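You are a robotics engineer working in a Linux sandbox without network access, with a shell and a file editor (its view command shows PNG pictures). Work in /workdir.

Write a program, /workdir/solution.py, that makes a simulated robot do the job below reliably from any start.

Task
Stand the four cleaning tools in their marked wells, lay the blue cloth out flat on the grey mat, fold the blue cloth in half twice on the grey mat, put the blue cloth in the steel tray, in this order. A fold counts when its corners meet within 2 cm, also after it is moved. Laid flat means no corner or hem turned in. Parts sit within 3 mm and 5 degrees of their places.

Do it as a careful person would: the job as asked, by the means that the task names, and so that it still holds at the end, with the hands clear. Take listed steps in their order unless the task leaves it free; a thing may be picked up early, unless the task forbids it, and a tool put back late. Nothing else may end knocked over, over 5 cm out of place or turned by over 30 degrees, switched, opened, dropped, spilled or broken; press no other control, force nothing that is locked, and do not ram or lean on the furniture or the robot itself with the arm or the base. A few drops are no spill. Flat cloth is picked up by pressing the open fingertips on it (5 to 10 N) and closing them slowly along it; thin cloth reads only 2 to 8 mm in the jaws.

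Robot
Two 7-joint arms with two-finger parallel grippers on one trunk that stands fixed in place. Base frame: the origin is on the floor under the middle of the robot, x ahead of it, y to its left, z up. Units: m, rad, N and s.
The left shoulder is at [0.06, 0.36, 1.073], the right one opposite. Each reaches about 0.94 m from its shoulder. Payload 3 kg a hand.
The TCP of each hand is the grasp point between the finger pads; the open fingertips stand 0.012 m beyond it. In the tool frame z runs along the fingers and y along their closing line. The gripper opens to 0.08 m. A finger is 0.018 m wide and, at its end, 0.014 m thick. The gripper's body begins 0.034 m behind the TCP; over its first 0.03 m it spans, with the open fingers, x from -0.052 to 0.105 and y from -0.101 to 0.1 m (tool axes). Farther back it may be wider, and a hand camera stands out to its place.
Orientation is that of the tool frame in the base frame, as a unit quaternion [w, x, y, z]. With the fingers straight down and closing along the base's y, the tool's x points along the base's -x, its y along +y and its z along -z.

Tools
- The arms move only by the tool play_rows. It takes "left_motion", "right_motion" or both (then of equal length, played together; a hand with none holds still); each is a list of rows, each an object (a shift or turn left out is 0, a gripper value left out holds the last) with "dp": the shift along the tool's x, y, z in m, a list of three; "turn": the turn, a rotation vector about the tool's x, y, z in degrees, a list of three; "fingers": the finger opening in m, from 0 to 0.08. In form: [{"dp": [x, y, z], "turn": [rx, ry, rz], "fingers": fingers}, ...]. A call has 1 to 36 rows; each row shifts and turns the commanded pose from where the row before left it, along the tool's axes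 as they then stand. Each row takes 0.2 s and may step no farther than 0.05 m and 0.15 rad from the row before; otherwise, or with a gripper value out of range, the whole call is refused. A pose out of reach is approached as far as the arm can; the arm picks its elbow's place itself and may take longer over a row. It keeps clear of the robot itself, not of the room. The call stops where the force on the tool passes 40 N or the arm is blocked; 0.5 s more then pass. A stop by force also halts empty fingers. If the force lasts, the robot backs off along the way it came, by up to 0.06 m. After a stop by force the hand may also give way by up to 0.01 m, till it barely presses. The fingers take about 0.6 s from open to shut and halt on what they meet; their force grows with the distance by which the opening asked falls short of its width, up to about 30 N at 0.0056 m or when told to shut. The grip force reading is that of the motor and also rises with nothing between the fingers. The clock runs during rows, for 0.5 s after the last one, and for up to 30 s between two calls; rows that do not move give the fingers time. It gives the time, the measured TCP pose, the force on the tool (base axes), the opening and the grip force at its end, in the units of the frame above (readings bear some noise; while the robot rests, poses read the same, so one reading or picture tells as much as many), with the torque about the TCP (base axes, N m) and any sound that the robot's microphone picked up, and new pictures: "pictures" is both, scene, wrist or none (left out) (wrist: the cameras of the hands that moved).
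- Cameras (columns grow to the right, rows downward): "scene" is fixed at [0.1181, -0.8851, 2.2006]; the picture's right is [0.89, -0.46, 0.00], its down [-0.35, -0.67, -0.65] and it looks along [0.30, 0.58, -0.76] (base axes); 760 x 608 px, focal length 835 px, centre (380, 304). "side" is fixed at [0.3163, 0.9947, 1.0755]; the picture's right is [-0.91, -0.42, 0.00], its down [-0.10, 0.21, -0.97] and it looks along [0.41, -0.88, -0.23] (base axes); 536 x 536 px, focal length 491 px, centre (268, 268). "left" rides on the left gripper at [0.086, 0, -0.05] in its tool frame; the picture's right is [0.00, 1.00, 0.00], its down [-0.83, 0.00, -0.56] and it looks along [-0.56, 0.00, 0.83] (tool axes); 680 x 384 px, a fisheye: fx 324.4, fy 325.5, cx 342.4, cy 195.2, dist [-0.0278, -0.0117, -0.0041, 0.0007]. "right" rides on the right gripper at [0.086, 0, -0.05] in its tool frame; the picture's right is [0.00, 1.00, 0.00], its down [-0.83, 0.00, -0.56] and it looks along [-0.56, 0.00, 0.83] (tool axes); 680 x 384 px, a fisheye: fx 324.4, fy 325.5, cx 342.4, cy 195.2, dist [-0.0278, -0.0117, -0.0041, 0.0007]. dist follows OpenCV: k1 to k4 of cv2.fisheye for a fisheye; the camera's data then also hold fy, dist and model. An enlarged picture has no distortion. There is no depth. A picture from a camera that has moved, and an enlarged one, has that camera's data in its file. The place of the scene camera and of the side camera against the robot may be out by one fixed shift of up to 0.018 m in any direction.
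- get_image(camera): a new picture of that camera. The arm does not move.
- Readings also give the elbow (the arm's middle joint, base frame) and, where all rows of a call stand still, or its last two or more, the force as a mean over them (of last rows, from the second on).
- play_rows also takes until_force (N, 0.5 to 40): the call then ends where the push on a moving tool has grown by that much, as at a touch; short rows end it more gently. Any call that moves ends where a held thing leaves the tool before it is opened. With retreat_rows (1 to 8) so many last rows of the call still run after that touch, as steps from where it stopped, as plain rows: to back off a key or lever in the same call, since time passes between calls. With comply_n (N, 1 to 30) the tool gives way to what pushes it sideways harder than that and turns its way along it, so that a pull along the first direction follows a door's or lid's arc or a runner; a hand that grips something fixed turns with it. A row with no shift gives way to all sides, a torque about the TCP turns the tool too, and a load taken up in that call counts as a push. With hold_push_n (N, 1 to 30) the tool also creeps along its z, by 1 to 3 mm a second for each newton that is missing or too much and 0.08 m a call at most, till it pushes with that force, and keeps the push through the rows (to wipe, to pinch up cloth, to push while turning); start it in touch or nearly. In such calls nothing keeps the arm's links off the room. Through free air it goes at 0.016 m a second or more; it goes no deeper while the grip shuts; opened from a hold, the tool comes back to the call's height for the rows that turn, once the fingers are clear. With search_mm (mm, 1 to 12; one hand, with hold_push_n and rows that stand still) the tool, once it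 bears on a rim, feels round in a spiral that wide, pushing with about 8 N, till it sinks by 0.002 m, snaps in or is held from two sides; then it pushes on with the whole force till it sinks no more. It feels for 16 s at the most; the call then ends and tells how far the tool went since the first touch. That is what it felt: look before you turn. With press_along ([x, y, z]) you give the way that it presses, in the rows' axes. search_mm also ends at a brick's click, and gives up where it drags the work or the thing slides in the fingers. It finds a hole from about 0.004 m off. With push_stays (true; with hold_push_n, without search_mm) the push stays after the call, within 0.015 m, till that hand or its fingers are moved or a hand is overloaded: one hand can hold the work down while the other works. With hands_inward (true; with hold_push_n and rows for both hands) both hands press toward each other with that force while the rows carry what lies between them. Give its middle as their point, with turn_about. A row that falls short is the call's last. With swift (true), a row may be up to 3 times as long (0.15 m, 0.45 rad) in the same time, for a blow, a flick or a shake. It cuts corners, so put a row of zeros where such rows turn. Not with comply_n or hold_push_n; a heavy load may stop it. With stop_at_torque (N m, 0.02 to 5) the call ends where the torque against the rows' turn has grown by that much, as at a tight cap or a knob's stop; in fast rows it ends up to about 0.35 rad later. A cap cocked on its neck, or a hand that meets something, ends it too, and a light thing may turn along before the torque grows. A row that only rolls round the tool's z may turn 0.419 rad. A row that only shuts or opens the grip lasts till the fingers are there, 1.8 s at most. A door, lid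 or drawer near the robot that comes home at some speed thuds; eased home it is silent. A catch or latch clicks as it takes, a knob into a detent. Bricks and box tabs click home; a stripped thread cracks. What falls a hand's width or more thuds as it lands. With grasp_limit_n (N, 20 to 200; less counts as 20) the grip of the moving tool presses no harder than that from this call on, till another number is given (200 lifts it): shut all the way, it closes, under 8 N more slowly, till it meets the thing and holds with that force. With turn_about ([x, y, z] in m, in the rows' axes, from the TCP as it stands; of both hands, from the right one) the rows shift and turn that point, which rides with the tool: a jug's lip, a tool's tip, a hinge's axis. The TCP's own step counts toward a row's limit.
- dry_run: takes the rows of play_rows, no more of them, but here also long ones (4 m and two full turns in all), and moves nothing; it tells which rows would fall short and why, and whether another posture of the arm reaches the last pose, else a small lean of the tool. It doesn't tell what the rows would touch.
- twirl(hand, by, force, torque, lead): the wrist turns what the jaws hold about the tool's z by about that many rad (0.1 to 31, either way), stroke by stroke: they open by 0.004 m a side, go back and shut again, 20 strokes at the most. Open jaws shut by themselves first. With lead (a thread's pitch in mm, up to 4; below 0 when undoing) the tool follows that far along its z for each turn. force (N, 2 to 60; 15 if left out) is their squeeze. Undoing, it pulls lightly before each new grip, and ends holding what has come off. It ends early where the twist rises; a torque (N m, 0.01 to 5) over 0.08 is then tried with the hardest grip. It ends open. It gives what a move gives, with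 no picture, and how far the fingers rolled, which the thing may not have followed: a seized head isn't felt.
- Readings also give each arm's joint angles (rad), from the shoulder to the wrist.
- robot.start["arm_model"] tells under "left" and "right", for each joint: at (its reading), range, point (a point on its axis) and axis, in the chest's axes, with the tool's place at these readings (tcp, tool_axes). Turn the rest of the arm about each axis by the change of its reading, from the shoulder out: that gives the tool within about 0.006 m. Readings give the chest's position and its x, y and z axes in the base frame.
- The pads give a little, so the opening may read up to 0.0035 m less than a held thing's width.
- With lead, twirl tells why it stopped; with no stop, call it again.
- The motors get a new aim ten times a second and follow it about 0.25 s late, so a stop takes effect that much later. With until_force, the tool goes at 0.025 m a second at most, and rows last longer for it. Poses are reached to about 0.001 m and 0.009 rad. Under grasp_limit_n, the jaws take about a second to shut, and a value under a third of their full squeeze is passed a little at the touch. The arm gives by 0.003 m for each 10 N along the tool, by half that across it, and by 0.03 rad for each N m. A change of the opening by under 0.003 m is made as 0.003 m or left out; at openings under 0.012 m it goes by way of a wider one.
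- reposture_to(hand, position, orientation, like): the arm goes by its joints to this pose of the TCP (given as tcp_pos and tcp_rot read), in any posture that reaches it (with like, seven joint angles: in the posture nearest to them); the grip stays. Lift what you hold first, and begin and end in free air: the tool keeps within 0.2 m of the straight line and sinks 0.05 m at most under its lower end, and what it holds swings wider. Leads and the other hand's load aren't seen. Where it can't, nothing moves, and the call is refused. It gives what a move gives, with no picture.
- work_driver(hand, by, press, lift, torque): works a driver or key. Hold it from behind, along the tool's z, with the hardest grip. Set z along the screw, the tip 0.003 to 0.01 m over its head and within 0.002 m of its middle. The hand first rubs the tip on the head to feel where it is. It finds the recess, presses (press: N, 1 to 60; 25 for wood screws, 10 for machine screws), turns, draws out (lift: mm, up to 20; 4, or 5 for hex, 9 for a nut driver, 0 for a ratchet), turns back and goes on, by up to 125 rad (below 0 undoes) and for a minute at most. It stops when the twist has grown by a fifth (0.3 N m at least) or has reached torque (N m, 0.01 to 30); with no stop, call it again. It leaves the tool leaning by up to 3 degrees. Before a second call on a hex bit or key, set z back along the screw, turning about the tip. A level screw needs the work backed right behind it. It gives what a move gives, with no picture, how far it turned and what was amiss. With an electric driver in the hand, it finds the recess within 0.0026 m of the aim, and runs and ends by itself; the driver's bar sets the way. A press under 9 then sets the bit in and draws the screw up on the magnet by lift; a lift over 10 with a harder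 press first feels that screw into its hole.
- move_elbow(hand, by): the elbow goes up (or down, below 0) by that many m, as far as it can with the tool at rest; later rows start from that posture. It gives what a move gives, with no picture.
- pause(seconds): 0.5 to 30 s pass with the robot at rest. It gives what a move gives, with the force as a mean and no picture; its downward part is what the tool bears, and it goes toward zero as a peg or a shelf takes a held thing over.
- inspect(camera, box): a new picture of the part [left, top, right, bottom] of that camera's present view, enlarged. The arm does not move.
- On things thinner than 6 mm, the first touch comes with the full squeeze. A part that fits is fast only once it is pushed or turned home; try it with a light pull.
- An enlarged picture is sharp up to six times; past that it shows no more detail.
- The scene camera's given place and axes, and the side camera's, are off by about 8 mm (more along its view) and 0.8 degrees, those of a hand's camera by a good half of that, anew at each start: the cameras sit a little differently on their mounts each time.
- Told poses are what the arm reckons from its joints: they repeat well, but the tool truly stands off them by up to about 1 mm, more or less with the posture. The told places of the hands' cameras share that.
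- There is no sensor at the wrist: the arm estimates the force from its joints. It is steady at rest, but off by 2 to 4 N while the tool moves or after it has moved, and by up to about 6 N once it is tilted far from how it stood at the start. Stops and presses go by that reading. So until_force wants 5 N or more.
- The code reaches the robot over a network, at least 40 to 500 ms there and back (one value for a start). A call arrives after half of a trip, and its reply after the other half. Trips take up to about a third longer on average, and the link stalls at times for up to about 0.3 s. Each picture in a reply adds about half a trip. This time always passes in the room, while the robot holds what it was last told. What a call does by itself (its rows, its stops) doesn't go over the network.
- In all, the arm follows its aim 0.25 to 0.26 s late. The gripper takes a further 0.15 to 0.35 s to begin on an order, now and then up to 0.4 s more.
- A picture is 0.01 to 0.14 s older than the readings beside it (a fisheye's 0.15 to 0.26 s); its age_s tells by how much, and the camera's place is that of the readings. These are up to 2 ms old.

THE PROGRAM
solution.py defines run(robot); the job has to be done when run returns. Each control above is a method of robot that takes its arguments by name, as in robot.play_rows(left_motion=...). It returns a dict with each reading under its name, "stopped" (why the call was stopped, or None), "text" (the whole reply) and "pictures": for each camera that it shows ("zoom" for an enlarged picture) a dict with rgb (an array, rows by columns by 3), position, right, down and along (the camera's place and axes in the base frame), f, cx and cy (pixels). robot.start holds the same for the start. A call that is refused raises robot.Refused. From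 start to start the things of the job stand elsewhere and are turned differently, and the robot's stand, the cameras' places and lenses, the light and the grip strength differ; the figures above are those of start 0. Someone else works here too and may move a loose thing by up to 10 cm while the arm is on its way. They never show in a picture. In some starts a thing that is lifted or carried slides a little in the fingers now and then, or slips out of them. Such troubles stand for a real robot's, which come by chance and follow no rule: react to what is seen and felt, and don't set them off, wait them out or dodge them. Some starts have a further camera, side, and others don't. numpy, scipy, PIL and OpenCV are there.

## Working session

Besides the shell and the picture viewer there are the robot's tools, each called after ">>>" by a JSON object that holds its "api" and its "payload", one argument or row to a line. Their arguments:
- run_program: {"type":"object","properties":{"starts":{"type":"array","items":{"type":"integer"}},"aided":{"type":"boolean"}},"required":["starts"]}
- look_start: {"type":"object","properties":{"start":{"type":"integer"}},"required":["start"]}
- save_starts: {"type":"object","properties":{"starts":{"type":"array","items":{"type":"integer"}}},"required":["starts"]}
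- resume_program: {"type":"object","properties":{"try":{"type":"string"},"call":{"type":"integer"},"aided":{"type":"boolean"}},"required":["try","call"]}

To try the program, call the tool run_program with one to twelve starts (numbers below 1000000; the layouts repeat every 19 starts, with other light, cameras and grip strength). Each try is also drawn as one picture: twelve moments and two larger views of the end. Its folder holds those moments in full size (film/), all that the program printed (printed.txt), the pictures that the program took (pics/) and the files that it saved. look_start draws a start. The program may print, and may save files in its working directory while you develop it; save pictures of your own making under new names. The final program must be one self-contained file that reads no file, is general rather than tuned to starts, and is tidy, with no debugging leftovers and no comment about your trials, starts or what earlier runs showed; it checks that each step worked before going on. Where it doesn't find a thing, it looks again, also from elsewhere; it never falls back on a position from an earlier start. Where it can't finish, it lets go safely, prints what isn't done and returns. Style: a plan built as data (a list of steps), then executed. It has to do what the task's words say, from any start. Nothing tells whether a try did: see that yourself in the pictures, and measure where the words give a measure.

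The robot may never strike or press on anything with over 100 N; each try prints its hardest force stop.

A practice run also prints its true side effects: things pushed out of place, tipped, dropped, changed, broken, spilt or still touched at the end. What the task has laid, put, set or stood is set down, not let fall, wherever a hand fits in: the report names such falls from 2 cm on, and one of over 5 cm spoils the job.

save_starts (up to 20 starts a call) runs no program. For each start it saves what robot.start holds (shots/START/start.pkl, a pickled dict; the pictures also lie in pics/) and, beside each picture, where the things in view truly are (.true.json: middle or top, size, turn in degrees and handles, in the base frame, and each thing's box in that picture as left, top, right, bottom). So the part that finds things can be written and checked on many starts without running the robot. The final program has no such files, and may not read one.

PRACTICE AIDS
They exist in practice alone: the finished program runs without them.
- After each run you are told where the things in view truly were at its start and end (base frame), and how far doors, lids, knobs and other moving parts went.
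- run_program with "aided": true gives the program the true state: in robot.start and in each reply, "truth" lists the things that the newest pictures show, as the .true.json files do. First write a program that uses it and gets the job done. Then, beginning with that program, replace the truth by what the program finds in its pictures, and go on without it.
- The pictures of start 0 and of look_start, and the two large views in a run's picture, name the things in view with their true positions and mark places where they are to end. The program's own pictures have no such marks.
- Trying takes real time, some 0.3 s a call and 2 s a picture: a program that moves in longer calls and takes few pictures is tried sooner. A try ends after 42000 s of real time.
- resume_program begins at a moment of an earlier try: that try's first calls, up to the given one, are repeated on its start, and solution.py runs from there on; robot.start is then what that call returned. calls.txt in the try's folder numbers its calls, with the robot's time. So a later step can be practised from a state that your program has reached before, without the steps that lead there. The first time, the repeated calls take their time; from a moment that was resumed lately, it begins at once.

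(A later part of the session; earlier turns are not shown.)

```bash
cd /workdir; cat dev/p/10_core.py
```

```text
"""Stands four cleaning tools in their wells, then lays out, folds and puts away a cloth.

Places are given as (x, y, height): x and y in the robot's base frame, the height above the
bench top. Lengths are in metres and angles in degrees. All is found with the hand cameras.
"""
import itertools
import re
from dataclasses import dataclass, field
from functools import cached_property, partial
from operator import itemgetter

import cv2
import numpy as np
from scipy.ndimage import gaussian_filter1d
from scipy.optimize import least_squares
from scipy.spatial.transform import Rotation

X, Y, Z = np.eye(3)
HANDS = ("left", "right")
SIDE = {"left": 1, "right": -1}

SHOULDER = {hand: np.array([0.06, 0.36 * SIDE[hand], 1.073]) for hand in HANDS}
WRIST_REACH = 0.708             # farthest distance of the wrist from the shoulder
FINGERTIP = 0.012               # the fingertips stand this far beyond the TCP
USUAL_BENCH_HEIGHT = 0.74       # where the search for the bench top begins
WIDE_OPEN = 0.08
CAMERA = np.array([0.086, 0, -0.05])      # the hand camera's place in the hand


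class Trouble(Exception):
    """A step did not work out."""


# ---------------------------------------------------------------------------- geometry

def vec(*values):
    return np.array(values, float)


def unit(v):
    return v / (np.linalg.norm(v, axis=-1, keepdims=True) + 1e-15)


def level(p):
    """The point of the bench top under p."""
    return vec(p[0], p[1], 0)


def apart(p, q):
    """Distance as seen from above."""
    return float(np.hypot(p[0] - q[0], p[1] - q[1]))


def heading(angle):
    return vec(np.cos(np.radians(angle)), np.sin(np.radians(angle)), 0)


def bearing(v):
    return float(np.degrees(np.arctan2(v[1], v[0])))


def wrap(angle, period=360):
    return (angle + period / 2) % period - period / 2


def turned(rotation_vector):
    return Rotation.from_rotvec(rotation_vector, degrees=True).as_matrix()


@dataclass(frozen=True)
class Pose:
    """A hand's pose. At yaw 0 the fingers close along y and the camera is on the near side;
    the tilt is a level rotation vector that swings the fingers away from straight down."""
    at: np.ndarray
    yaw: float
    tilt: np.ndarray = field(default_factory=lambda: np.zeros(3))

    @staticmethod
    def of(at, axes, near_yaw):
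        swing = np.cross(-Z, axes[:, 2])
        tilt = unit(swing) * np.degrees(np.arctan2(np.linalg.norm(swing), -axes[2, 2]))
        return Pose(at, near_yaw + wrap(bearing(turned(-tilt) @ -axes[:, 0]) - near_yaw), tilt)

    @cached_property
    def axes(self):
        return turned(self.tilt) @ turned(self.yaw * Z) @ np.diag([-1.0, 1.0, -1.0])

    def to(self, at):
        return Pose(at, self.yaw, self.tilt)

    def moved(self, shift):
        return self.to(self.at + shift)

    def at_height(self, height):
        return self.to(level(self.at) + height * Z)

    def leant(self, angle, toward):
        """The same pose with the fingers swung by an angle toward a bearing."""
        return Pose(self.at, self.yaw, self.tilt + angle * np.cross(heading(toward), Z))

    def blend(self, other, share):
        return Pose(self.at + share * (other.at - self.at),
                    self.yaw + share * (other.yaw - self.yaw),
                    self.tilt + share * (other.tilt - self.tilt))


# ---------------------------------------------------------------------------- cameras

class View:
    """A picture of a hand camera, with the correction of that camera's mount."""

    def __init__(self, arms, hand, picture):
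        self.arms, self.hand, self.picture = arms, hand, picture
        self.tool_axes = arms.pose(hand).axes
        self.rgb = np.asarray(picture["rgb"], np.float32)

    def camera(self):
        """The camera's place, and its axes (right, down, along) as columns."""
        mount, told = self.arms.mount[self.hand], self.picture
        place = told["position"] + self.tool_axes @ mount[:3] - self.arms.bench_height * Z
        axes = np.column_stack([told["right"], told["down"], told["along"]])
        return place, turned(self.tool_axes @ mount[3:]) @ axes

    def _lens(self, angle):
        return angle * np.polyval([*self.picture["dist"][::-1], 1], angle ** 2)

    def pixels(self, points):
        place, axes = self.camera()
        x, y, z = np.moveaxis((points - place) @ axes, -1, 0)
        radius = np.hypot(x, y) + 1e-12
        scale = self._lens(np.minimum(np.arctan2(radius, z), 1.3)) / radius
        told = self.picture
        return np.stack([told["cx"] + told["f"] * x * scale,
                         told["cy"] + told["fy"] * y * scale], -1)

    def rays(self, pixels):
        told = self.picture
        x, y = (pixels[..., 0] - told["cx"]) / told["f"], (pixels[..., 1] - told["cy"]) / told["fy"]
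        radius = np.hypot(x, y) + 1e-12
        table = np.linspace(0, 1.3, 400)
        angle = np.interp(radius, self._lens(table), table)
        scale = np.sin(angle) / radius
        return np.stack([x * scale, y * scale, np.cos(angle)], -1) @ self.camera()[1].T

    def points(self, pixels, height):
        """Where the pixels' rays meet a level plane."""
        place, rays = self.camera()[0], self.rays(pixels)
        return place + rays * ((height - place[2]) / rays[..., 2])[..., None]

    def shows(self, points):
        """Which points lie inside the lens's circle and are not hidden by the hand."""
        u, v = np.moveaxis(self.pixels(points), -1, 0)
        u, rows = u - self.picture["cx"], self.rgb.shape[0]
        return ((np.hypot(u, v - self.picture["cy"]) < 325) & (v > 2)
                & (v < np.where(abs(u) < 70, rows - 12, 268)))

    def colours(self, points):
        """White-balanced colours at an array of points."""
        pixels = self.pixels(points).reshape(-1, 2)
        table = np.resize(pixels, (len(pixels) // 1000 + 1, 1000, 2)).astype(np.float32)
        colours = cv2.remap(self.rgb, table, None, cv2.INTER_LINEAR).reshape(-1, 3)[:len(pixels)]
        return colours.reshape(points.shape) / self.arms.grey[self.hand]


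class Grid:
    """A level raster of points round a centre; rows run along x and columns along y."""

    def __init__(self, centre, reach_x, reach_y, step):
        self.step = step
        half_x, half_y = round(reach_x / step), round(reach_y / step)
        self.origin = centre - step * vec(half_x, half_y, 0)
        rows, columns = np.mgrid[:2 * half_x + 1, :2 * half_y + 1]
        self.points = self.place(rows, columns)

    def place(self, row, column):
        return self.origin + self.step * (np.multiply.outer(row, X) + np.multiply.outer(column, Y))

    def best(self, score):
        return self.place(*np.unravel_index(np.argmax(score), score.shape))


# ---------------------------------------------------------------------------- arms

class Arms:
    """Moves both hands and takes their pictures."""

    def __init__(self, robot):
        self.robot, self.reply = robot, robot.start
        self.bench_height = USUAL_BENCH_HEIGHT
        self.mount = {hand: np.zeros(6) for hand in HANDS}
        self.grey = {hand: np.full(3, 140.0, np.float32) for hand in HANDS}
        self.yaw = dict.fromkeys(HANDS, 0.0)

    def pose(self, hand):
        w, x, y, z = self.reply[hand + "_tcp_rot"]
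        axes = Rotation.from_quat([x, y, z, w]).as_matrix()
        return Pose.of(self.reply[hand + "_tcp_pos"] - self.bench_height * Z, axes, self.yaw[hand])

    def opening(self, hand):
        return self.reply[hand + "_opening"]

    def push(self, hand):
        return self.reply[hand + "_force"][2]

    def reaches(self, hand, pose, limit=WRIST_REACH):
        fingers = pose.axes[:, 2]
        arm = pose.at + self.bench_height * Z - 0.207 * fingers - SHOULDER[hand]
        along = arm @ fingers
        return np.hypot(along, np.linalg.norm(arm - along * fingers) - 0.088) < limit

    @staticmethod
    def can_roll(hand, pose):
        """Whether the wrist's last joint allows this yaw, with some room to spare."""
        return -185 < SIDE[hand] * (pose.yaw - bearing(pose.at - SHOULDER[hand])) < 100

    def in_reach(self, hand, pose):
        """The pose, leant outward no more than the arm needs."""
        outward = bearing(pose.at - SHOULDER[hand])
        for angle in range(0, 50, 2):
            if self.reaches(hand, pose.leant(angle, outward)):
                break
        return pose.leant(angle, outward)

    def play(self, rows, pictures="none", persist=False, **options):
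        """Plays rows for one hand or both, and gives the reason if they were stopped. With
        persist, they go on when a hold seems to be lost, as it often does with thin cloth."""
        done, total = 0, len(next(iter(rows.values())))
        while done < total:
            part = {hand + "_motion": motion[done:done + 36] for hand, motion in rows.items()}
            last = done + 36 >= total
            self.reply = self.robot.play_rows(**part, pictures=pictures if last else "none", **options)
            for hand in rows:       # the yaw is counted on past half a turn, from the rows' middle
                self.yaw[hand] -= sum(row["turn"][2] for row in part[hand + "_motion"] if "turn" in row) / 2
                self.yaw[hand] = self.pose(hand).yaw
            stop = self.reply["stopped"] or ("a pose is out of reach" if "out of reach" in self.reply["text"] else None)
            row = re.search(r"row (\d+)", stop or "")
            if stop and not (persist and "left the tool" in stop):
                return stop
            done += int(row.group(1)) if row else 36
        return None

    def rows(self, ways, counts, fingers=None):
        """Rows that lead each hand through its poses, with at least so many rows a leg."""
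        now = {hand: self.pose(hand) for hand in ways}
        rows = {hand: [] for hand in ways}
        for leg, count in enumerate(counts):
            for hand, way in ways.items():
                start, goal = now[hand], way[leg]
                angle = np.hypot(goal.yaw - start.yaw, np.linalg.norm(goal.tilt - start.tilt))
                count = max(count, int(np.linalg.norm(goal.at - start.at) / 0.048) + 1, int(angle / 7.5) + 1)
            for hand, way in ways.items():
                poses = [now[hand].blend(way[leg], k / count) for k in range(count + 1)]
                for before, after in zip(poses, poses[1:]):
                    turn = Rotation.from_matrix(before.axes.T @ after.axes).as_rotvec(degrees=True)
                    row = {"dp": (before.axes.T @ (after.at - before.at)).tolist(), "turn": turn.tolist()}
                    rows[hand].append(row if fingers is None else {**row, "fingers": float(fingers)})
                now[hand] = way[leg]
        return rows

    def follow(self, ways, counts, fingers=None, **options):
        """Leads the hands through free air; a stop on the way is trouble."""
        stop = self.play(self.rows(ways, counts, fingers), **options)
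        if stop:
            raise Trouble(stop)

    def move(self, goals, step=0.04, fingers=None, **options):
        count = max(np.linalg.norm(goal.at - self.pose(hand).at) for hand, goal in goals.items()) / step
        self.follow({hand: [goal] for hand, goal in goals.items()}, [int(count) + 1], fingers, **options)

    def rise(self, hands, height, fingers=None):
        low = [hand for hand in hands if self.pose(hand).at[2] < height - 0.005]
        if low:
            self.move({hand: self.in_reach(hand, self.pose(hand).at_height(height)) for hand in low},
                      0.03, fingers)

    def set_fingers(self, hands, opening, **options):
        self.play({hand: [{"fingers": float(opening)}] for hand in hands}, persist=True, **options)

    def press(self, hands, force):
        for _ in range(4):
            self.play({hand: [{}] * 4 for hand in hands}, persist=True, hold_push_n=force)
            if min(self.push(hand) for hand in hands) > 0.75 * force:
                return

    def look(self, hand):
        """A picture from where the hand is."""
        self.play({hand: [{}]}, pictures="wrist", persist=True)
        return View(self, hand, self.reply["pictures"][hand])

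    def look_from(self, poses):
        """Pictures from a pose of one hand or of both, with the fingers out of the way."""
        self.move({hand: self.in_reach(hand, pose) for hand, pose in poses.items()}, 0.048, WIDE_OPEN)
        self.play({hand: [{}] for hand in poses}, pictures="wrist")
        return [View(self, hand, self.reply["pictures"][hand]) for hand in poses]
```

```bash
cd /workdir; cat dev/p/70_cloth.py
```

```text
# ---------------------------------------------------------------------------- handling the cloth

PINCH = 0.04            # how far the fingers are open before they pinch
TOUCH = 0.015           # the height of the TCP when the fingertips rest on the cloth
LANE = -0.026           # the cloth lies this far to the left of the mat's middle, clear of the tools
FLAT_PLACE, HALF_PLACE, PACKET_PLACE = vec(-0.025, LANE, 0), vec(-0.1, LANE, 0), vec(-0.1, LANE - 0.069, 0)
CLOTH_SEARCHES = (vec(-0.2, -0.33, 0.33), vec(-0.24, -0.05, 0.36), vec(-0.05, -0.3, 0.36), vec(-0.3, -0.42, 0.36))
PACKET_DIAGONAL = 0.193
OVERHANG = 0.036        # so far the packet's corner can stand out over the bench without drooping
CLAMP_BEARING = 78      # the way the fingers point when they take that corner


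def abreast(hand, point, height, inward=X):
    """A pose for work with both hands on a hem: the cameras are on the outer sides."""
    return Pose(level(point) + height * Z, bearing(inward) - 90 * SIDE[hand])


class ClothHands:
    """The looks and moves that all work on the cloth is made of."""

    def __init__(self, arms, scene):
        self.arms, self.scene = arms, scene

    def see(self, poses, middle, reach=0.26):
        """Gives the cloth's outline as seen from some poses, and from higher up if need be."""
        self.arms.rise(HANDS, 0.13)
        views = []
        for more in (0, 0.1):
            views += self.arms.look_from({hand: pose.moved(more * Z) for hand, pose in poses.items()})
            self.scene.cloth = find_cloth(views, middle, reach + more, reach + more)
            if self.scene.cloth and self.scene.cloth.whole:
                return self.scene.cloth
        raise Trouble("the cloth is not where it should be")

    def see_with_both(self, middle, inward=X):
        along = np.cross(Z, inward)
        return self.see({hand: abreast(hand, middle + 0.11 * SIDE[hand] * along, 0.23, inward) for hand in HANDS}, middle)

    def search(self):
        """Looks for the cloth all over the bench, with the right hand."""
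        park(self.arms, self.scene, HANDS)
        views = []
        for place in CLOTH_SEARCHES:
            views += self.arms.look_from({"right": Pose(self.scene.mat + place, 0)})
            cloth = find_cloth(views, self.scene.mat - 0.18 * Y, 0.3, 0.41)
            if cloth and cloth.whole:
                return cloth
        raise Trouble("the cloth is not to be seen")

    def glide(self, ways, counts):
        """Leads hands that hold the cloth through their poses."""
        reachable = {hand: [self.arms.in_reach(hand, pose) for pose in way] for hand, way in ways.items()}
        self.arms.follow(reachable, counts, persist=True)

    def shift(self, hands, shifts, counts):
        """Moves the hands to places given from where they are."""
        self.glide({hand: [self.arms.pose(hand).moved(shift) for shift in shifts] for hand in hands}, counts)

    def holds(self, hand):
        return 0.0006 < self.arms.opening(hand) < 0.018

    def check_hold(self, hands):
        if not all(map(self.holds, hands)):
            raise Trouble("the cloth is not in the fingers")

    def bear_down(self, poses, opening, force):
        """Sets the fingertips on the cloth and presses them down."""
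        if min(clearance(pose.at_height(TOUCH), opening, self.scene.obstacles()) for pose in poses.values()) < 0:
            raise Trouble("there is no room for the hands on the cloth")
        self.arms.move({hand: pose.at_height(0.13) for hand, pose in poses.items()}, fingers=opening)
        self.arms.follow({hand: [pose.at_height(0.037), pose.at_height(TOUCH + 0.004)]
                          for hand, pose in poses.items()}, [3, 2])
        self.arms.press(poses, force)

    def stroke(self, hand, way, counts, force):
        """Slides the fingertips along, pressing all the while."""
        height = self.arms.pose(hand).at[2]
        self.arms.follow({hand: [pose.at_height(height) for pose in way]}, counts, hold_push_n=force)
        self.shift([hand], [0.06 * Z], [3])

    def pinch(self, grips, opening=PINCH, draw=0 * X):
        """Closes the pressed fingertips slowly along the cloth. With a direction to draw in,
        the finger ahead stays where it is and the other one scoops."""
        widths = [opening, *np.arange(opening - 0.004, 0.0035, -0.004), 0, 0, 0, 0]
        for _ in range(2):
            self.bear_down(grips, opening, 8)
            rows = {hand: [{"fingers": float(after),
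                            "dp": (grip.axes.T @ draw * (before - after) / 2 + 0.00002 * (-1) ** k * X).tolist()}
                           for k, (before, after) in enumerate(zip(widths, widths[1:]))]
                    for hand, grip in grips.items()}
            self.arms.play(rows, persist=True, hold_push_n=8)
            grips = {hand: grip for hand, grip in grips.items() if not self.holds(hand)}
            if not grips:
                return
        raise Trouble("the fingers did not get hold of the cloth")

    def recover(self):
        """Lays down what the hands hold, and lifts them clear."""
        holding, mat = list(filter(self.holds, HANDS)), self.scene.mat
        if holding:
            poses = {hand: self.arms.pose(hand) for hand in holding}
            low, high = mat + vec(-0.17, -0.42, 0.02), mat + vec(-0.05, 0.1, 0.02)
            ends = {hand: [Pose(np.clip(pose.at - pose.at[2] * X, low, high), pose.yaw)] for hand, pose in poses.items()}
            self.arms.play(self.arms.rows(ends, [20]), persist=True, until_force=10)
            self.arms.set_fingers(holding, PINCH)
        self.arms.rise(HANDS, 0.16)


class Folding(ClothHands):
    """Lays the cloth out on the mat and folds it."""

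    def smooth_back(self, ends, inward):
        """Strokes what lies on top of the heap away from the hem."""
        start = Pose(ends["left"] + 0.087 * inward + 0.069 * np.cross(inward, Z), bearing(inward) + 90)
        self.bear_down({"right": start}, 0, 5)
        self.stroke("right", [start.moved(0.07 * inward)], [7], 5)

    def draw_over_mat(self, grips, path, counts):
        """Leads both hands along the mat, by (x from its middle, height), as far apart as they gripped."""
        span = apart(grips["left"].at, grips["right"].at) + 0.001
        self.glide({hand: [abreast(hand, self.scene.mat + vec(x, LANE + SIDE[hand] * span / 2, 0), height)
                           for x, height in path] for hand in HANDS}, counts)

    def lay_out(self):
        """Lifts the cloth by the ends of a hem, and draws it over the mat as it comes down."""
        heap = self.search()
        ends, inward = heap.near_hem()
        if heap.area < 0.8 * CLOTH ** 2:
            self.smooth_back(ends, inward)
        ends, inward = self.see_with_both((ends["left"] + ends["right"]) / 2 + 0.06 * inward, inward).near_hem()
        along = np.cross(Z, inward)
        grips = {hand: abreast(hand, ends[hand] + 0.017 * inward - 0.014 * SIDE[hand] * along, 0, inward)
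                 for hand in HANDS}
        self.pinch(grips)
        self.glide({hand: [grip.at_height(0.06), grip.moved(0.03 * inward + 0.3 * Z)]
                    for hand, grip in grips.items()}, [3, 9])
        self.check_hold(HANDS)
        self.draw_over_mat(grips, ((-0.1, 0.3), (0.115, 0.277), (0.115, 0.242), (0.035, 0.172), (-0.045, 0.097),
                                   (-0.108, 0.042), (-0.133, 0.019)), [9, 8, 1, 4, 4, 4, 3])
        self.arms.press(HANDS, 5)
        self.arms.play({hand: [{"dp": (self.arms.pose(hand).axes.T @ X * -0.003).tolist(), "fingers": 0.005 * k}
                               for k in range(1, 9)] + [{}] for hand in HANDS}, persist=True, hold_push_n=5)
        self.shift(HANDS, [0.03 * Z, 0.15 * Z], [2, 3])
        self.iron(self.see_with_both(self.scene.mat + FLAT_PLACE))

    def iron(self, cloth):
        """Presses the marks of the pinch out of the near corners."""
        spots = {hand: cloth.corner(-1, SIDE[hand]) + 0.016 * cloth.ahead - 0.012 * SIDE[hand] * cloth.left
                 for hand in HANDS}
        self.bear_down({hand: abreast(hand, spot, 0) for hand, spot in spots.items()}, 0, 6)
        self.arms.press(HANDS, 15)
        self.shift(HANDS, [0.06 * Z], [2])

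    def check_flat(self):
        cloth = self.see_with_both(self.scene.mat + FLAT_PLACE)
        if not cloth.within(self.scene.mat, MAT_HALF):
            raise Trouble("the cloth is not all on the mat")
        corners = [cloth.corner(ahead, left) for ahead in (-1, 1) for left in (-1, 1)]
        self.note("flat", [cloth.angle_at(corner) for corner in corners])
        if cloth.area < 0.93 * CLOTH ** 2 or max(map(cloth.angle_at, corners)) > 112:
            raise Trouble("a corner or hem of the cloth is turned in")

    def far_hem(self):
        """The far corners by hand, and the directions ahead and to the left that they give."""
        far = {hand: self.scene.cloth.corner(1, SIDE[hand]) for hand in HANDS}
        left = unit(far["left"] - far["right"])
        return far, np.cross(left, Z), left

    def fold_first(self):
        """Lifts the cloth by the ends of its middle line, so that it hangs double, and lays it down."""
        far, ahead, left = self.far_hem()
        spots = {hand: far[hand] - 0.136 * ahead - 0.016 * SIDE[hand] * left for hand in HANDS}
        grips = {hand: self.arms.in_reach(hand, abreast(hand, spot, TOUCH, ahead)) for hand, spot in spots.items()}
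        self.pinch(grips)
        self.glide({hand: [grip.at_height(0.05), grip.at_height(0.15)] for hand, grip in grips.items()}, [3, 6])
        self.check_hold(HANDS)
        self.draw_over_mat(grips, ((-0.001, 0.145), (-0.031, 0.121), (-0.119, 0.043), (-0.149, 0.019)), [9, 5, 7, 3])
        self.arms.set_fingers(HANDS, 0.05)
        self.shift(HANDS, [0.004 * Z] + [vec(-0.045, 0, height) for height in (0.004, 0.034, 0.13)], [1, 4, 2, 3])

    def check_half(self):
        middle = self.scene.mat + HALF_PLACE
        cloth = self.see({"left": abreast("left", middle + 0.06 * Y, 0.21),
                          "right": abreast("right", middle + vec(0.05, -0.28, 0), 0.24)}, middle)
        self.note("half", [cloth.angle_at(cloth.corner(1, left)) for left in (-1, 1)])
        if not (0.125 < cloth.size[0] < 0.158 and 0.26 < cloth.size[1] < 0.292):
            raise Trouble("the corners of the first fold do not meet")

    def fold_second(self):
        """Scoops up the left end of the folded cloth and turns it over on to the right end."""
        far, ahead, left = self.far_hem()
        sites = far["left"] - np.outer(np.linspace(0.059, 0.079, 7), ahead) + CLOTH_TOP * Z
        edge = level(np.median(trace(self.scene.cloth.views[0], sites, np.tile(left, (7, 1)), 0.012, blueness)[0], 0))
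        self.note("edge", edge, far)
        yaw, taken = bearing(ahead), 0.036
        radius = CLOTH / 2 - taken

        def arc(foot, angles):
            return [Pose(foot + radius * np.cos(np.radians(angle)) * left
                         + (0.022 + 0.85 * radius * np.sin(np.radians(angle))) * Z, yaw) for angle in angles]

        self.pinch({"left": Pose(edge - 0.0155 * left, yaw).leant(1.6, bearing(-left))}, 0.041, -left)
        self.glide({"left": arc(level(self.arms.pose("left").at) - radius * left, (15, 30, 50, 70, 90))}, [2] * 5)
        self.check_hold(["left"])
        right_end = find_cloth([self.arms.look("right")], far["right"] - 0.05 * ahead, 0.12, 0.06)
        corner = right_end.outermost(ahead - left) if right_end else far["right"]
        self.note("corner", corner)
        end = Pose(corner - 0.062 * ahead + taken * left + 0.032 * Z, yaw)
        self.glide({"left": arc(level(end.at) + radius * left, (110, 130, 150)) + [end]}, [2, 1, 1, 4])
        self.arms.set_fingers(["left"], 0.04)
        self.shift(["left"], [0.004 * Z, 0.002 * Z - 0.051 * left, 0.058 * Z - 0.051 * left], [1, 6, 3])

    def note(self, *values):
        pass


class Stowing(ClothHands):
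    """Takes the folded cloth, here called the packet, to the tray. A pinch from above would
    spread its layers, so its open corner is slid over the bench's edge and clamped there."""

    def see_packet(self, pose, middle):
        packet = self.see({"right": pose}, middle, 0.2)
        self.note("packet", packet)
        if not 0.12 < min(packet.size) <= max(packet.size) < 0.168:
            raise Trouble("the corners of the second fold do not meet")
        return packet

    def check_packet(self):
        park(self.arms, self.scene, ["left"])
        middle = self.scene.mat + PACKET_PLACE
        self.see_packet(Pose(middle + 0.2 * Z, 0).leant(20, 180), middle)

    def locate_tray(self):
        views, usual = [], self.scene.mat + vec(0.145, -0.325, 0)
        for place in (vec(-0.085, 0, 0.3), vec(-0.16, 0.08, 0.34), vec(-0.16, -0.1, 0.34)):
            views += self.arms.look_from({"right": Pose(usual + place, 0).leant(15, 0)})
            self.scene.tray = find_tray(views, usual)
            if self.scene.tray:
                return
        raise Trouble("the tray is not to be seen")

    def over_edge(self, y):
        """The pose from which the right camera looks straight down at the bench's edge."""
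        return Pose(vec(self.scene.mat[0] - 0.105, y + 0.075, 0.25), 90).leant(10, -90)

    def slide_to_edge(self):
        """Turns the packet's open corner to the right and slides it out over the bench's edge."""
        packet, mat = self.scene.cloth, self.scene.mat
        view, = self.arms.look_from({"right": self.over_edge(mat[1] - 0.52)})
        self.scene.edge = find_right_edge(view, mat + vec(-0.105, -0.38, 0))
        outward = unit(packet.ahead - packet.left)
        start = Pose(packet.corner(1, -1) - PACKET_DIAGONAL / 2 * outward, bearing(-outward))
        end = vec(mat[0] - 0.105, self.scene.edge - OVERHANG, 0) + PACKET_DIAGONAL / 2 * heading(CLAMP_BEARING)
        self.bear_down({"right": start}, 0.07, 5)
        way = [Pose(vec(end[0], start.at[1] - 0.12, 0), CLAMP_BEARING), Pose(end, CLAMP_BEARING)]
        self.stroke("right", way, [12, 20], 5)

    def overhang(self):
        """Looks at the packet; gives its open corner and how far that stands out."""
        middle = vec(self.scene.mat[0] - 0.1, self.scene.edge + 0.06, 0)
        corner = self.see_packet(self.over_edge(self.scene.edge - OVERHANG), middle).outermost(-heading(CLAMP_BEARING))
        self.note("overhang", corner, self.scene.edge - corner[1])
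        return corner, self.scene.edge - corner[1]

    def check_at_edge(self):
        if not 0.027 < self.overhang()[1] < 0.05:
            raise Trouble("the cloth's corner does not stand out over the bench as it should")

    def clamp_corner(self):
        """Takes the open corner by its faces, with the hand nearly level, and lifts the packet.
        Gives the length that hangs down."""
        corner, overhang = self.overhang()
        inward, depth = heading(CLAMP_BEARING), min(0.022, overhang - 0.015)
        hanging = PACKET_DIAGONAL - depth

        def pose(along, height, tilt):
            return Pose(corner + (depth + along) * inward + height * Z, CLAMP_BEARING + 90).leant(tilt, CLAMP_BEARING)

        self.arms.follow({"right": [pose(-0.09, 0.13, 70), pose(-0.066, 0.026, 70), pose(0, 0.002, 70)]}, [4, 4, 5], 0.06)
        self.arms.set_fingers(["right"], 0)
        self.check_hold(["right"])
        self.arms.follow({"right": [pose(0.003, 0.032, 70), pose(0.045, 0.11, 62), pose(hanging - 0.05, hanging + 0.05, 60)]},
                         [3, 6, 8], persist=True)
        self.check_hold(["right"])
        return hanging

    def put_in_tray(self):
        """Lowers the packet's tip into the far right corner, and lays it toward the near left one."""
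        self.locate_tray()
        hanging = self.clamp_corner()
        tray, turn = self.scene.tray
        back = heading(turn - 45)
        end = tray + (0.117 - hanging) * back
        path = ((hanging - 0.035, hanging + 0.045, 65, 22), (hanging - 0.004, hanging + 0.004, 65, 22),
                (hanging - 0.03, hanging - 0.024, 55, 15), (0.06, 0.072, 33, 5), (0.025, 0.042, 22, 0), (0, 0.028, 14, 0))
        way = [Pose(end + along * back + height * Z, turn + 45 + veer).leant(tilt, turn - 45 + veer)
               for along, height, tilt, veer in path]
        nearer = next((shift for shift in np.arange(0, 0.022, 0.002)
                       if self.arms.reaches("right", way[1].moved(-shift * X))), 0.022) * X
        way = [pose.moved(-nearer) for pose in way]
        self.arms.follow({"right": way[:2] + [self.arms.in_reach("right", pose) for pose in way[2:]]},
                         [10, 4, 2, 6, 3, 3], persist=True)
        self.arms.set_fingers(["right"], 0.03)
        sweep = 0.5 * nearer - 0.025 * back
        self.shift(["right"], [0.006 * Z, 0.008 * Z + sweep, 0.03 * Z + 1.3 * sweep, 0.06 * Z + 1.3 * sweep], [1, 4, 2, 1])

    def check_in_tray(self):
        tray, turn = self.scene.tray
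        packet = self.see_packet(Pose(tray + vec(-0.05, 0, 0.25), 0), tray)
        if not packet.within(tray, vec(TRAY_HALF, TRAY_HALF, 0), turn):
            raise Trouble("the cloth is not all in the tray")

    def note(self, *values):
        pass
```

```bash
cd /workdir; cat dev/p/60_cloth_sight.py dev/p/40_survey.py dev/p/90_plan.py; cat dev/x_log.py dev/x_cloth.py
```

```text
# ---------------------------------------------------------------------------- finding the cloth and the tray

CLOTH = 0.276           # the length of a hem
CLOTH_TOP = 0.003
TRAY_HALF = 0.105
TRAY_RIM = 0.025
TRAY_FLOOR = 0.004


def blueness(colours):
    return (colours[..., 2] - colours[..., 0]) / (colours[..., 2] + colours[..., 0] + 0.15)


def from_above(views, grid, tone):
    """A tone at each point, by the view that looks down on it most steeply; nan where none does."""
    slants = [np.where(view.shows(grid.points), unit(grid.points - view.camera()[0])[..., 2], 0) for view in views]
    tones = np.array([tone(view.colours(grid.points)) for view in views])
    return np.where(np.min(slants, 0) < -0.5, np.take_along_axis(tones, np.argmin(slants, 0)[None], 0)[0], np.nan)


class Outline:
    """The cloth as seen from above: the points of its rim, and the smallest rectangle round it."""

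    def __init__(self, rim, whole, views):
        self.rim, self.whole, self.views = rim, whole, views
        self.contour = rim[:, :2].astype(np.float32)
        self.area = cv2.contourArea(self.contour)
        middle, _, turn = cv2.minAreaRect(self.contour * 1000)
        self.middle = level(middle) / 1000
        self.ahead, self.left = heading(wrap(turn, 90)), heading(wrap(turn, 90) + 90)
        self.size = np.ptp(rim @ self.ahead), np.ptp(rim @ self.left)

    def outermost(self, direction):
        extent = self.rim @ unit(direction)
        return self.rim[extent > extent.max() - 0.0007].mean(0)

    def corner(self, ahead, left):
        return self.outermost(ahead * self.ahead + left * self.left)

    def angle_at(self, point, radius=0.025):
        """The angle that the cloth fills round a point of its rim."""
        return 2 * sum(self.inside(point + radius * heading(angle)) > 0 for angle in range(0, 360, 2))

    def within(self, middle, half, turn=0):
        """Whether the cloth lies inside a rectangle."""
        return (abs((self.rim - middle) @ turned(turn * Z)) <= half).all()

    def inside(self, point):
        """How far a point lies inside the rim; below 0 if it is outside."""
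        return cv2.pointPolygonTest(self.contour, (float(point[0]), float(point[1])), True)

    def near_hem(self):
        """The two points on the robot's side that look most like the ends of a hem that lies
        straight: by hand, and with the direction that leads from the hem into the cloth."""
        tips = {tuple(self.outermost(heading(angle))) for angle in range(0, 360, 15)}

        def likeness(ends):
            right, left = np.array(ends)
            span, along = apart(right, left), unit(left - right)
            inward = np.cross(along, Z)
            if inward[0] < 0.4 or not 0.17 < span < CLOTH + 0.012:
                return -np.inf
            hem = [abs(self.inside(point)) < 0.005 for point in np.linspace(right, left, 20)]
            sides = [abs(self.inside(end + step * inward)) < 0.005 for end in (right, left) for step in (0.012, 0.024)]
            behind = max((right - self.rim) @ inward)
            return np.mean(hem) + 0.4 * np.mean(sides) + 8 * min(span, CLOTH - 0.008) - 8 * behind + 0.3 * inward[0]

        ends = max(itertools.permutations(tips, 2), key=likeness)
        if likeness(ends) == -np.inf:
            raise Trouble("the cloth offers nothing to take it by")
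        right, left = np.array(ends)
        return {"left": left, "right": right}, np.cross(unit(left - right), Z)


def find_cloth(views, middle, reach_x, reach_y):
    """The outline of the largest blue patch on the bench, or None."""
    grid = Grid(level(middle) + CLOTH_TOP * Z, reach_x, reach_y, 0.0008)
    blue = from_above(views, grid, blueness)
    unseen = cv2.dilate(np.pad(np.isnan(blue)[1:-1, 1:-1], 1, constant_values=True).astype(np.uint8), np.ones((5, 5)))
    mask = cv2.morphologyEx((np.nan_to_num(blue) > 0.16).astype(np.uint8), cv2.MORPH_OPEN, np.ones((3, 3)))
    patches = cv2.findContours(mask, cv2.RETR_EXTERNAL, cv2.CHAIN_APPROX_NONE)[0]
    patch = max(patches, key=cv2.contourArea, default=None)
    if patch is None or cv2.contourArea(patch) * grid.step ** 2 < 0.004:
        return None
    columns, rows = patch[:, 0].T
    return Outline(grid.place(rows, columns) - CLOTH_TOP * Z, not unseen[rows, columns].any(), views)


def find_tray(views, middle):
    """The middle and the turn of the tray, or None."""
    rim, normals = outline(np.zeros(3), vec(TRAY_HALF, TRAY_HALF, 0), 12)
    grid = Grid(level(middle) + TRAY_RIM * Z, 0.26, 0.26, 0.002)
    return find_shape(views, grid, rim, normals, range(-42, 46, 3), 0.003)


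def find_right_edge(view, start):
    """The y of the bench's right edge, which is sought from a bare point of the bench on."""
    points = level(start) + np.arange(0, 0.4, 0.0005)[:, None, None] * -Y + np.linspace(-0.05, 0.05, 21)[:, None] * X
    colours = np.median(view.colours(points), 1)
    unlike = np.linalg.norm(colours - np.median(colours[:60], 0), axis=1) * view.shows(points).all(1)
    beyond = np.flatnonzero(np.convolve(unlike > 0.12, np.ones(30), "valid") == 30)
    if not len(beyond):
        raise Trouble("the bench's edge is not to be seen")
    return points[beyond[0], 0, 1]
# ---------------------------------------------------------------------------- the survey

OVERVIEWS = (Pose(vec(0.5, 0.18, 0.41), 0), Pose(vec(0.4, 0.1, 0.45), 0), Pose(vec(0.6, 0.25, 0.41), 0))
MAT_VIEWS = {   # from the middle of the mat
    "left": (Pose(vec(0, 0.14, 0.28), -175).leant(25, 0), Pose(vec(-0.03, 0.2, 0.26), -90).leant(20, 90),
             Pose(vec(-0.06, 0.2, 0.2), -10).leant(20, 170), Pose(vec(-0.1, 0.1, 0.26), 0),
             Pose(vec(-0.04, 0.16, 0.26), 80)),
    "right": (Pose(vec(0, -0.1, 0.28), 190).leant(25, 20), Pose(vec(-0.08, -0.16, 0.24), 90).leant(20, -90),
              Pose(vec(-0.1, -0.06, 0.24), -40), Pose(vec(-0.14, -0.14, 0.26), 0)),
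}
PARKED = {"left": Pose(vec(-0.2, 0.3, 0.28), -45), "right": Pose(vec(-0.15, -0.42, 0.28), 45)}


@dataclass
class Scene:
    """What is known of the bench."""
    mat: np.ndarray = None
    leaflet: np.ndarray = None
    wells: dict = field(default_factory=dict)
    stances: dict = field(default_factory=dict)
    cloth: "Outline" = None
    tray: tuple = None          # its middle and its turn
    edge: float = None          # the y of the bench's right edge

    def obstacles(self, but=None):
        rims = [well + (tool.foot_radius + 0.0045) * heading(angle) + height * Z
                for tool, well in self.wells.items() for angle in range(0, 360, 30) for height in (0.01, WELL_RIM)]
        tools = [tool.surface(stance) for tool, stance in self.stances.items() if tool is not but]
        return np.concatenate([self.leaflet, rims, *tools])


def look_round(arms, hand, mat, poses):
    return [view for pose in poses for view in arms.look_from({hand: pose.moved(mat)})]


def survey(arms, scene):
    """Finds the mat, sets the left camera right by it, and finds the wells and the leaflet."""
    arms.rise(HANDS, 0.36)
    arms.move({"right": Pose(vec(0.4, -0.36, 0.38), 0)})
    for pose in OVERVIEWS:
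        mat = find_mat(arms.look_from({"left": pose}))
        if mat is not None:
            break
    else:
        raise Trouble("the mat is not to be seen")
    views = look_round(arms, "left", mat, MAT_VIEWS["left"])
    scene.mat = calibrate(arms, "left", views, mat, 0.03)
    scene.leaflet = find_leaflet(views, scene.mat)
    for tool in TOOLS:
        scene.wells[tool], clearness = find_well(views, tool, scene.mat + 0.26 * Y, (0.18, 0.07), 0.0005)
        if clearness < 0.15:
            raise Trouble(f"the well of the {tool.name} is not to be seen")


def park(arms, scene, hands):
    arms.rise(hands, 0.16)
    arms.move({hand: PARKED[hand].moved(scene.mat) for hand in hands}, 0.048)


def set_right_camera(arms, scene):
    park(arms, scene, ["left"])
    calibrate(arms, "right", look_round(arms, "right", scene.mat, MAT_VIEWS["right"][::-1]), scene.mat, 0.0007)
# ---------------------------------------------------------------------------- the plan

@dataclass
class Step:
    """An action with its check, and the way to free the hands after trouble. A step that
    builds on the one before it goes back to that one if its result does not hold any more."""
    goal: str
    action: callable
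    recover: callable
    check: callable = lambda: None
    tries: int = 3
    builds_on: bool = False


def make_plan(robot):
    arms, scene = Arms(robot), Scene()
    racking, folding, stowing = Racking(arms, scene), Folding(arms, scene), Stowing(arms, scene)
    lift_hands = partial(arms.rise, HANDS, 0.2)
    return [
        Step("find the mat and the wells", partial(survey, arms, scene), lift_hands),
        Step("stand the four tools in their wells", racking.stand_all, racking.recover, tries=10),
        Step("set the right camera by the mat", partial(set_right_camera, arms, scene), lift_hands),
        Step("lay the cloth out flat on the mat", folding.lay_out, folding.recover, folding.check_flat, tries=4),
        Step("fold the cloth in half", folding.fold_first, folding.recover, folding.check_half, builds_on=True),
        Step("fold the cloth in half again", folding.fold_second, folding.recover, stowing.check_packet, builds_on=True),
        Step("slide the cloth to the bench's edge", stowing.slide_to_edge, stowing.recover, stowing.check_at_edge,
             builds_on=True),
        Step("put the cloth in the tray", stowing.put_in_tray, stowing.recover, stowing.check_in_tray, builds_on=True),
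        Step("take the hands away", partial(park, arms, scene, HANDS), lift_hands),
    ]


def works(robot, *actions):
    """Runs some actions; tells whether they all went without trouble."""
    try:
        for action in actions:
            action()
    except (Trouble, robot.Refused) as trouble:
        print("Trouble:", trouble)
        return False
    return True


def run(robot):
    plan, index = make_plan(robot), 0
    while index < len(plan) and plan[index].tries > 0:
        step = plan[index]
        step.tries -= 1
        if works(robot, step.action, step.check):
            index += 1
            continue
        works(robot, step.recover)
        while plan[index].builds_on and not works(robot, plan[index - 1].check):
            index -= 1
    for step in plan[index:]:
        print("Not done:", step.goal)
    if index == len(plan):
        print("The job is done.")
import pickle,traceback,functools
np.set_printoptions(precision=4,suppress=True,linewidth=200)
_L=open('log.txt','w'); _A=[]; _V=[]; _N=[0]
def LOG(*a): print(f"[{_N[0]} {_A[0].reply['time_s']:.0f}s]" if _A else '',*a,file=_L,flush=True)
def _f(x):
    if isinstance(x,Tool): return x.name
    if isinstance(x,Pose): return f'P({x.at} y{x.yaw:.0f} t{x.tilt[:2].round(1)})'
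    if isinstance(x,Stance): return f'S({x.foot} {np.round(x.axis,3)})' if x.foot.ndim==1 else 'Ss'
    if isinstance(x,View): return f'V{x.n}'
    if isinstance(x,(tuple,list)): return '('+', '.join(_f(y) for y in x[:6])+')'
    if isinstance(x,dict): return '{'+', '.join(f'{_f(k)}:{_f(y)}' for k,y in x.items())+'}'
    if isinstance(x,(float,np.floating)): return f'{x:.4f}'
    if isinstance(x,np.ndarray): return str(x) if x.size<9 else 'arr'
    if isinstance(x,(str,int,bool,np.bool_)) or x is None: return str(x)
    return '.'
def TRUTH(name):
    return _T.get(name)
_T={}
class _R:
    def __init__(s,r): s.r=r; s.start=r.start; s.Refused=r.Refused; s.t(r.start)
    def t(s,o):
        for t in o.get('truth') or []: _T[t['name']]=t
    def __getattr__(s,n):
        f=getattr(s.r,n)
        def g(**k):
            _N[0]+=1; o=f(**k); s.t(o)
            if o.get('stopped'): LOG('   STOP',o['stopped'][:110])
            for l in o['text'].split('\n'):
                if 'sound' in l.lower() or 'short' in l or 'reach' in l or 'heard' in l: LOG('   TEXT',l[:200])
            return o
        return g
def watch(owner,*names):
    for n in names:
        f=owner[n] if isinstance(owner,dict) else getattr(owner,n)
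        def mk(f,n):
            @functools.wraps(f)
            def g(*a,**k):
                try: r=f(*a,**k)
                except Trouble as e: LOG(n,_f(a),'TROUBLE',e); raise
                x=''
                for t in a:
                    if isinstance(t,Tool) and TRUTH(t.name): x=f" | true {TRUTH(t.name)['centre']} tilt {TRUTH(t.name).get('tilt')}"
                LOG(n,_f([y for y in a if _f(y)!='.']),'->',_f(r),x); return r
            return g
        if isinstance(owner,dict): owner[n]=mk(f,n)
        else: setattr(owner,n,mk(f,n))
_vi=View.__init__
def _vinit(s,arms,hand,picture):
    _vi(s,arms,hand,picture); s.n=_N[0]
    _V.append(dict(n=s.n,hand=hand,pic={k:v for k,v in picture.items() if k!='rgb'},axes=s.tool_axes,at=arms.pose(hand).at,yaw=arms.pose(hand).yaw,mount=dict(arms.mount),grey=dict(arms.grey),bench=arms.bench_height,opening=arms.opening(hand),truth=dict(_T)))
View.__init__=_vinit
_ai=Arms.__init__
def _ainit(s,robot): _ai(s,_R(robot)); _A.append(s)
Arms.__init__=_ainit
def guarded(f,*a):
    try: f(*a)
    except Exception as e: LOG(traceback.format_exc()); print('EXC',repr(e))
    pickle.dump(_V,open('views.pkl','wb'))
def TC():
    t=TRUTH('blue cloth'); return np.array(t['own_corners'])-[0,0,0.74] if t else np.zeros((4,3))
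def mm(x): return np.round(np.array(x)*1e3,1).tolist()
def gap(C,pairs): return mm([np.linalg.norm(C[a]-C[b]) for a,b in pairs])
_f0=_f
def _f(x):
    if isinstance(x,Outline): return f'O(mid {x.middle[:2]} turn {bearing(x.ahead):.1f} size {mm(x.size)} area {x.area/CLOTH**2:.3f} whole {x.whole})'
    return _f0(x)
def _note(s,*v):
    C=TC(); LOG('NOTE',_f(v),'| true',mm(C)); _S.append((v[0],_N[0],C,s.scene.cloth.rim.astype('f4'),s.scene.mat,[x for x in v[1:] if not isinstance(x,Outline)])); pickle.dump(_S,open('notes.pkl','wb'))
_S=[]
Folding.note=Stowing.note=_note
_fc=find_cloth
def find_cloth(v,*a):
    r=_fc(v,*a); C=TC()
    LOG('find_cloth',_f(v),_f(r),'| true corners to rim',mm([r.inside(c) for c in C]) if r else None,'sides',gap(C,[(0,1),(1,2),(2,3),(3,0)]),'diag',gap(C,[(0,2),(1,3)]),'z',mm(C[:,2])); return r
_nh=Outline.near_hem
def _near(s):
    e,n=_nh(s); C=TC(); LOG('   hem',mm([min((c-e[h] for c in C),key=np.linalg.norm) for h in HANDS])); return e,n
Outline.near_hem=_near
_p=ClothHands.pinch
def _pinch(s,g,*a):
    _p(s,g,*a); LOG('   pinched',[(s.arms.opening(h),round(s.arms.pose(h).at[2],4)) for h in g])
ClothHands.pinch=_pinch
watch(globals(),'find_tray','find_right_edge')
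watch(Stowing,'clamp_corner')
_mp=make_plan
def make_plan(robot):
    P=_mp(robot)
    for st in P:
        def mk(st,f):
            def g(): LOG('=====',st.goal); return f()
            return g
        st.action=mk(st,st.action)
    return [st for st in P if not any(k in st.goal for k in SKIP)]
SKIP=[]
_print=print
def print(*a,**k):
    _print(*a,**k)
    if not k: LOG('PRINT',*a)
_run=run
def run(robot):
    guarded(_run,robot); C=TC()
    if C.any(): print('END gap',max(gap(C,itertools.combinations(range(4),2))))
```

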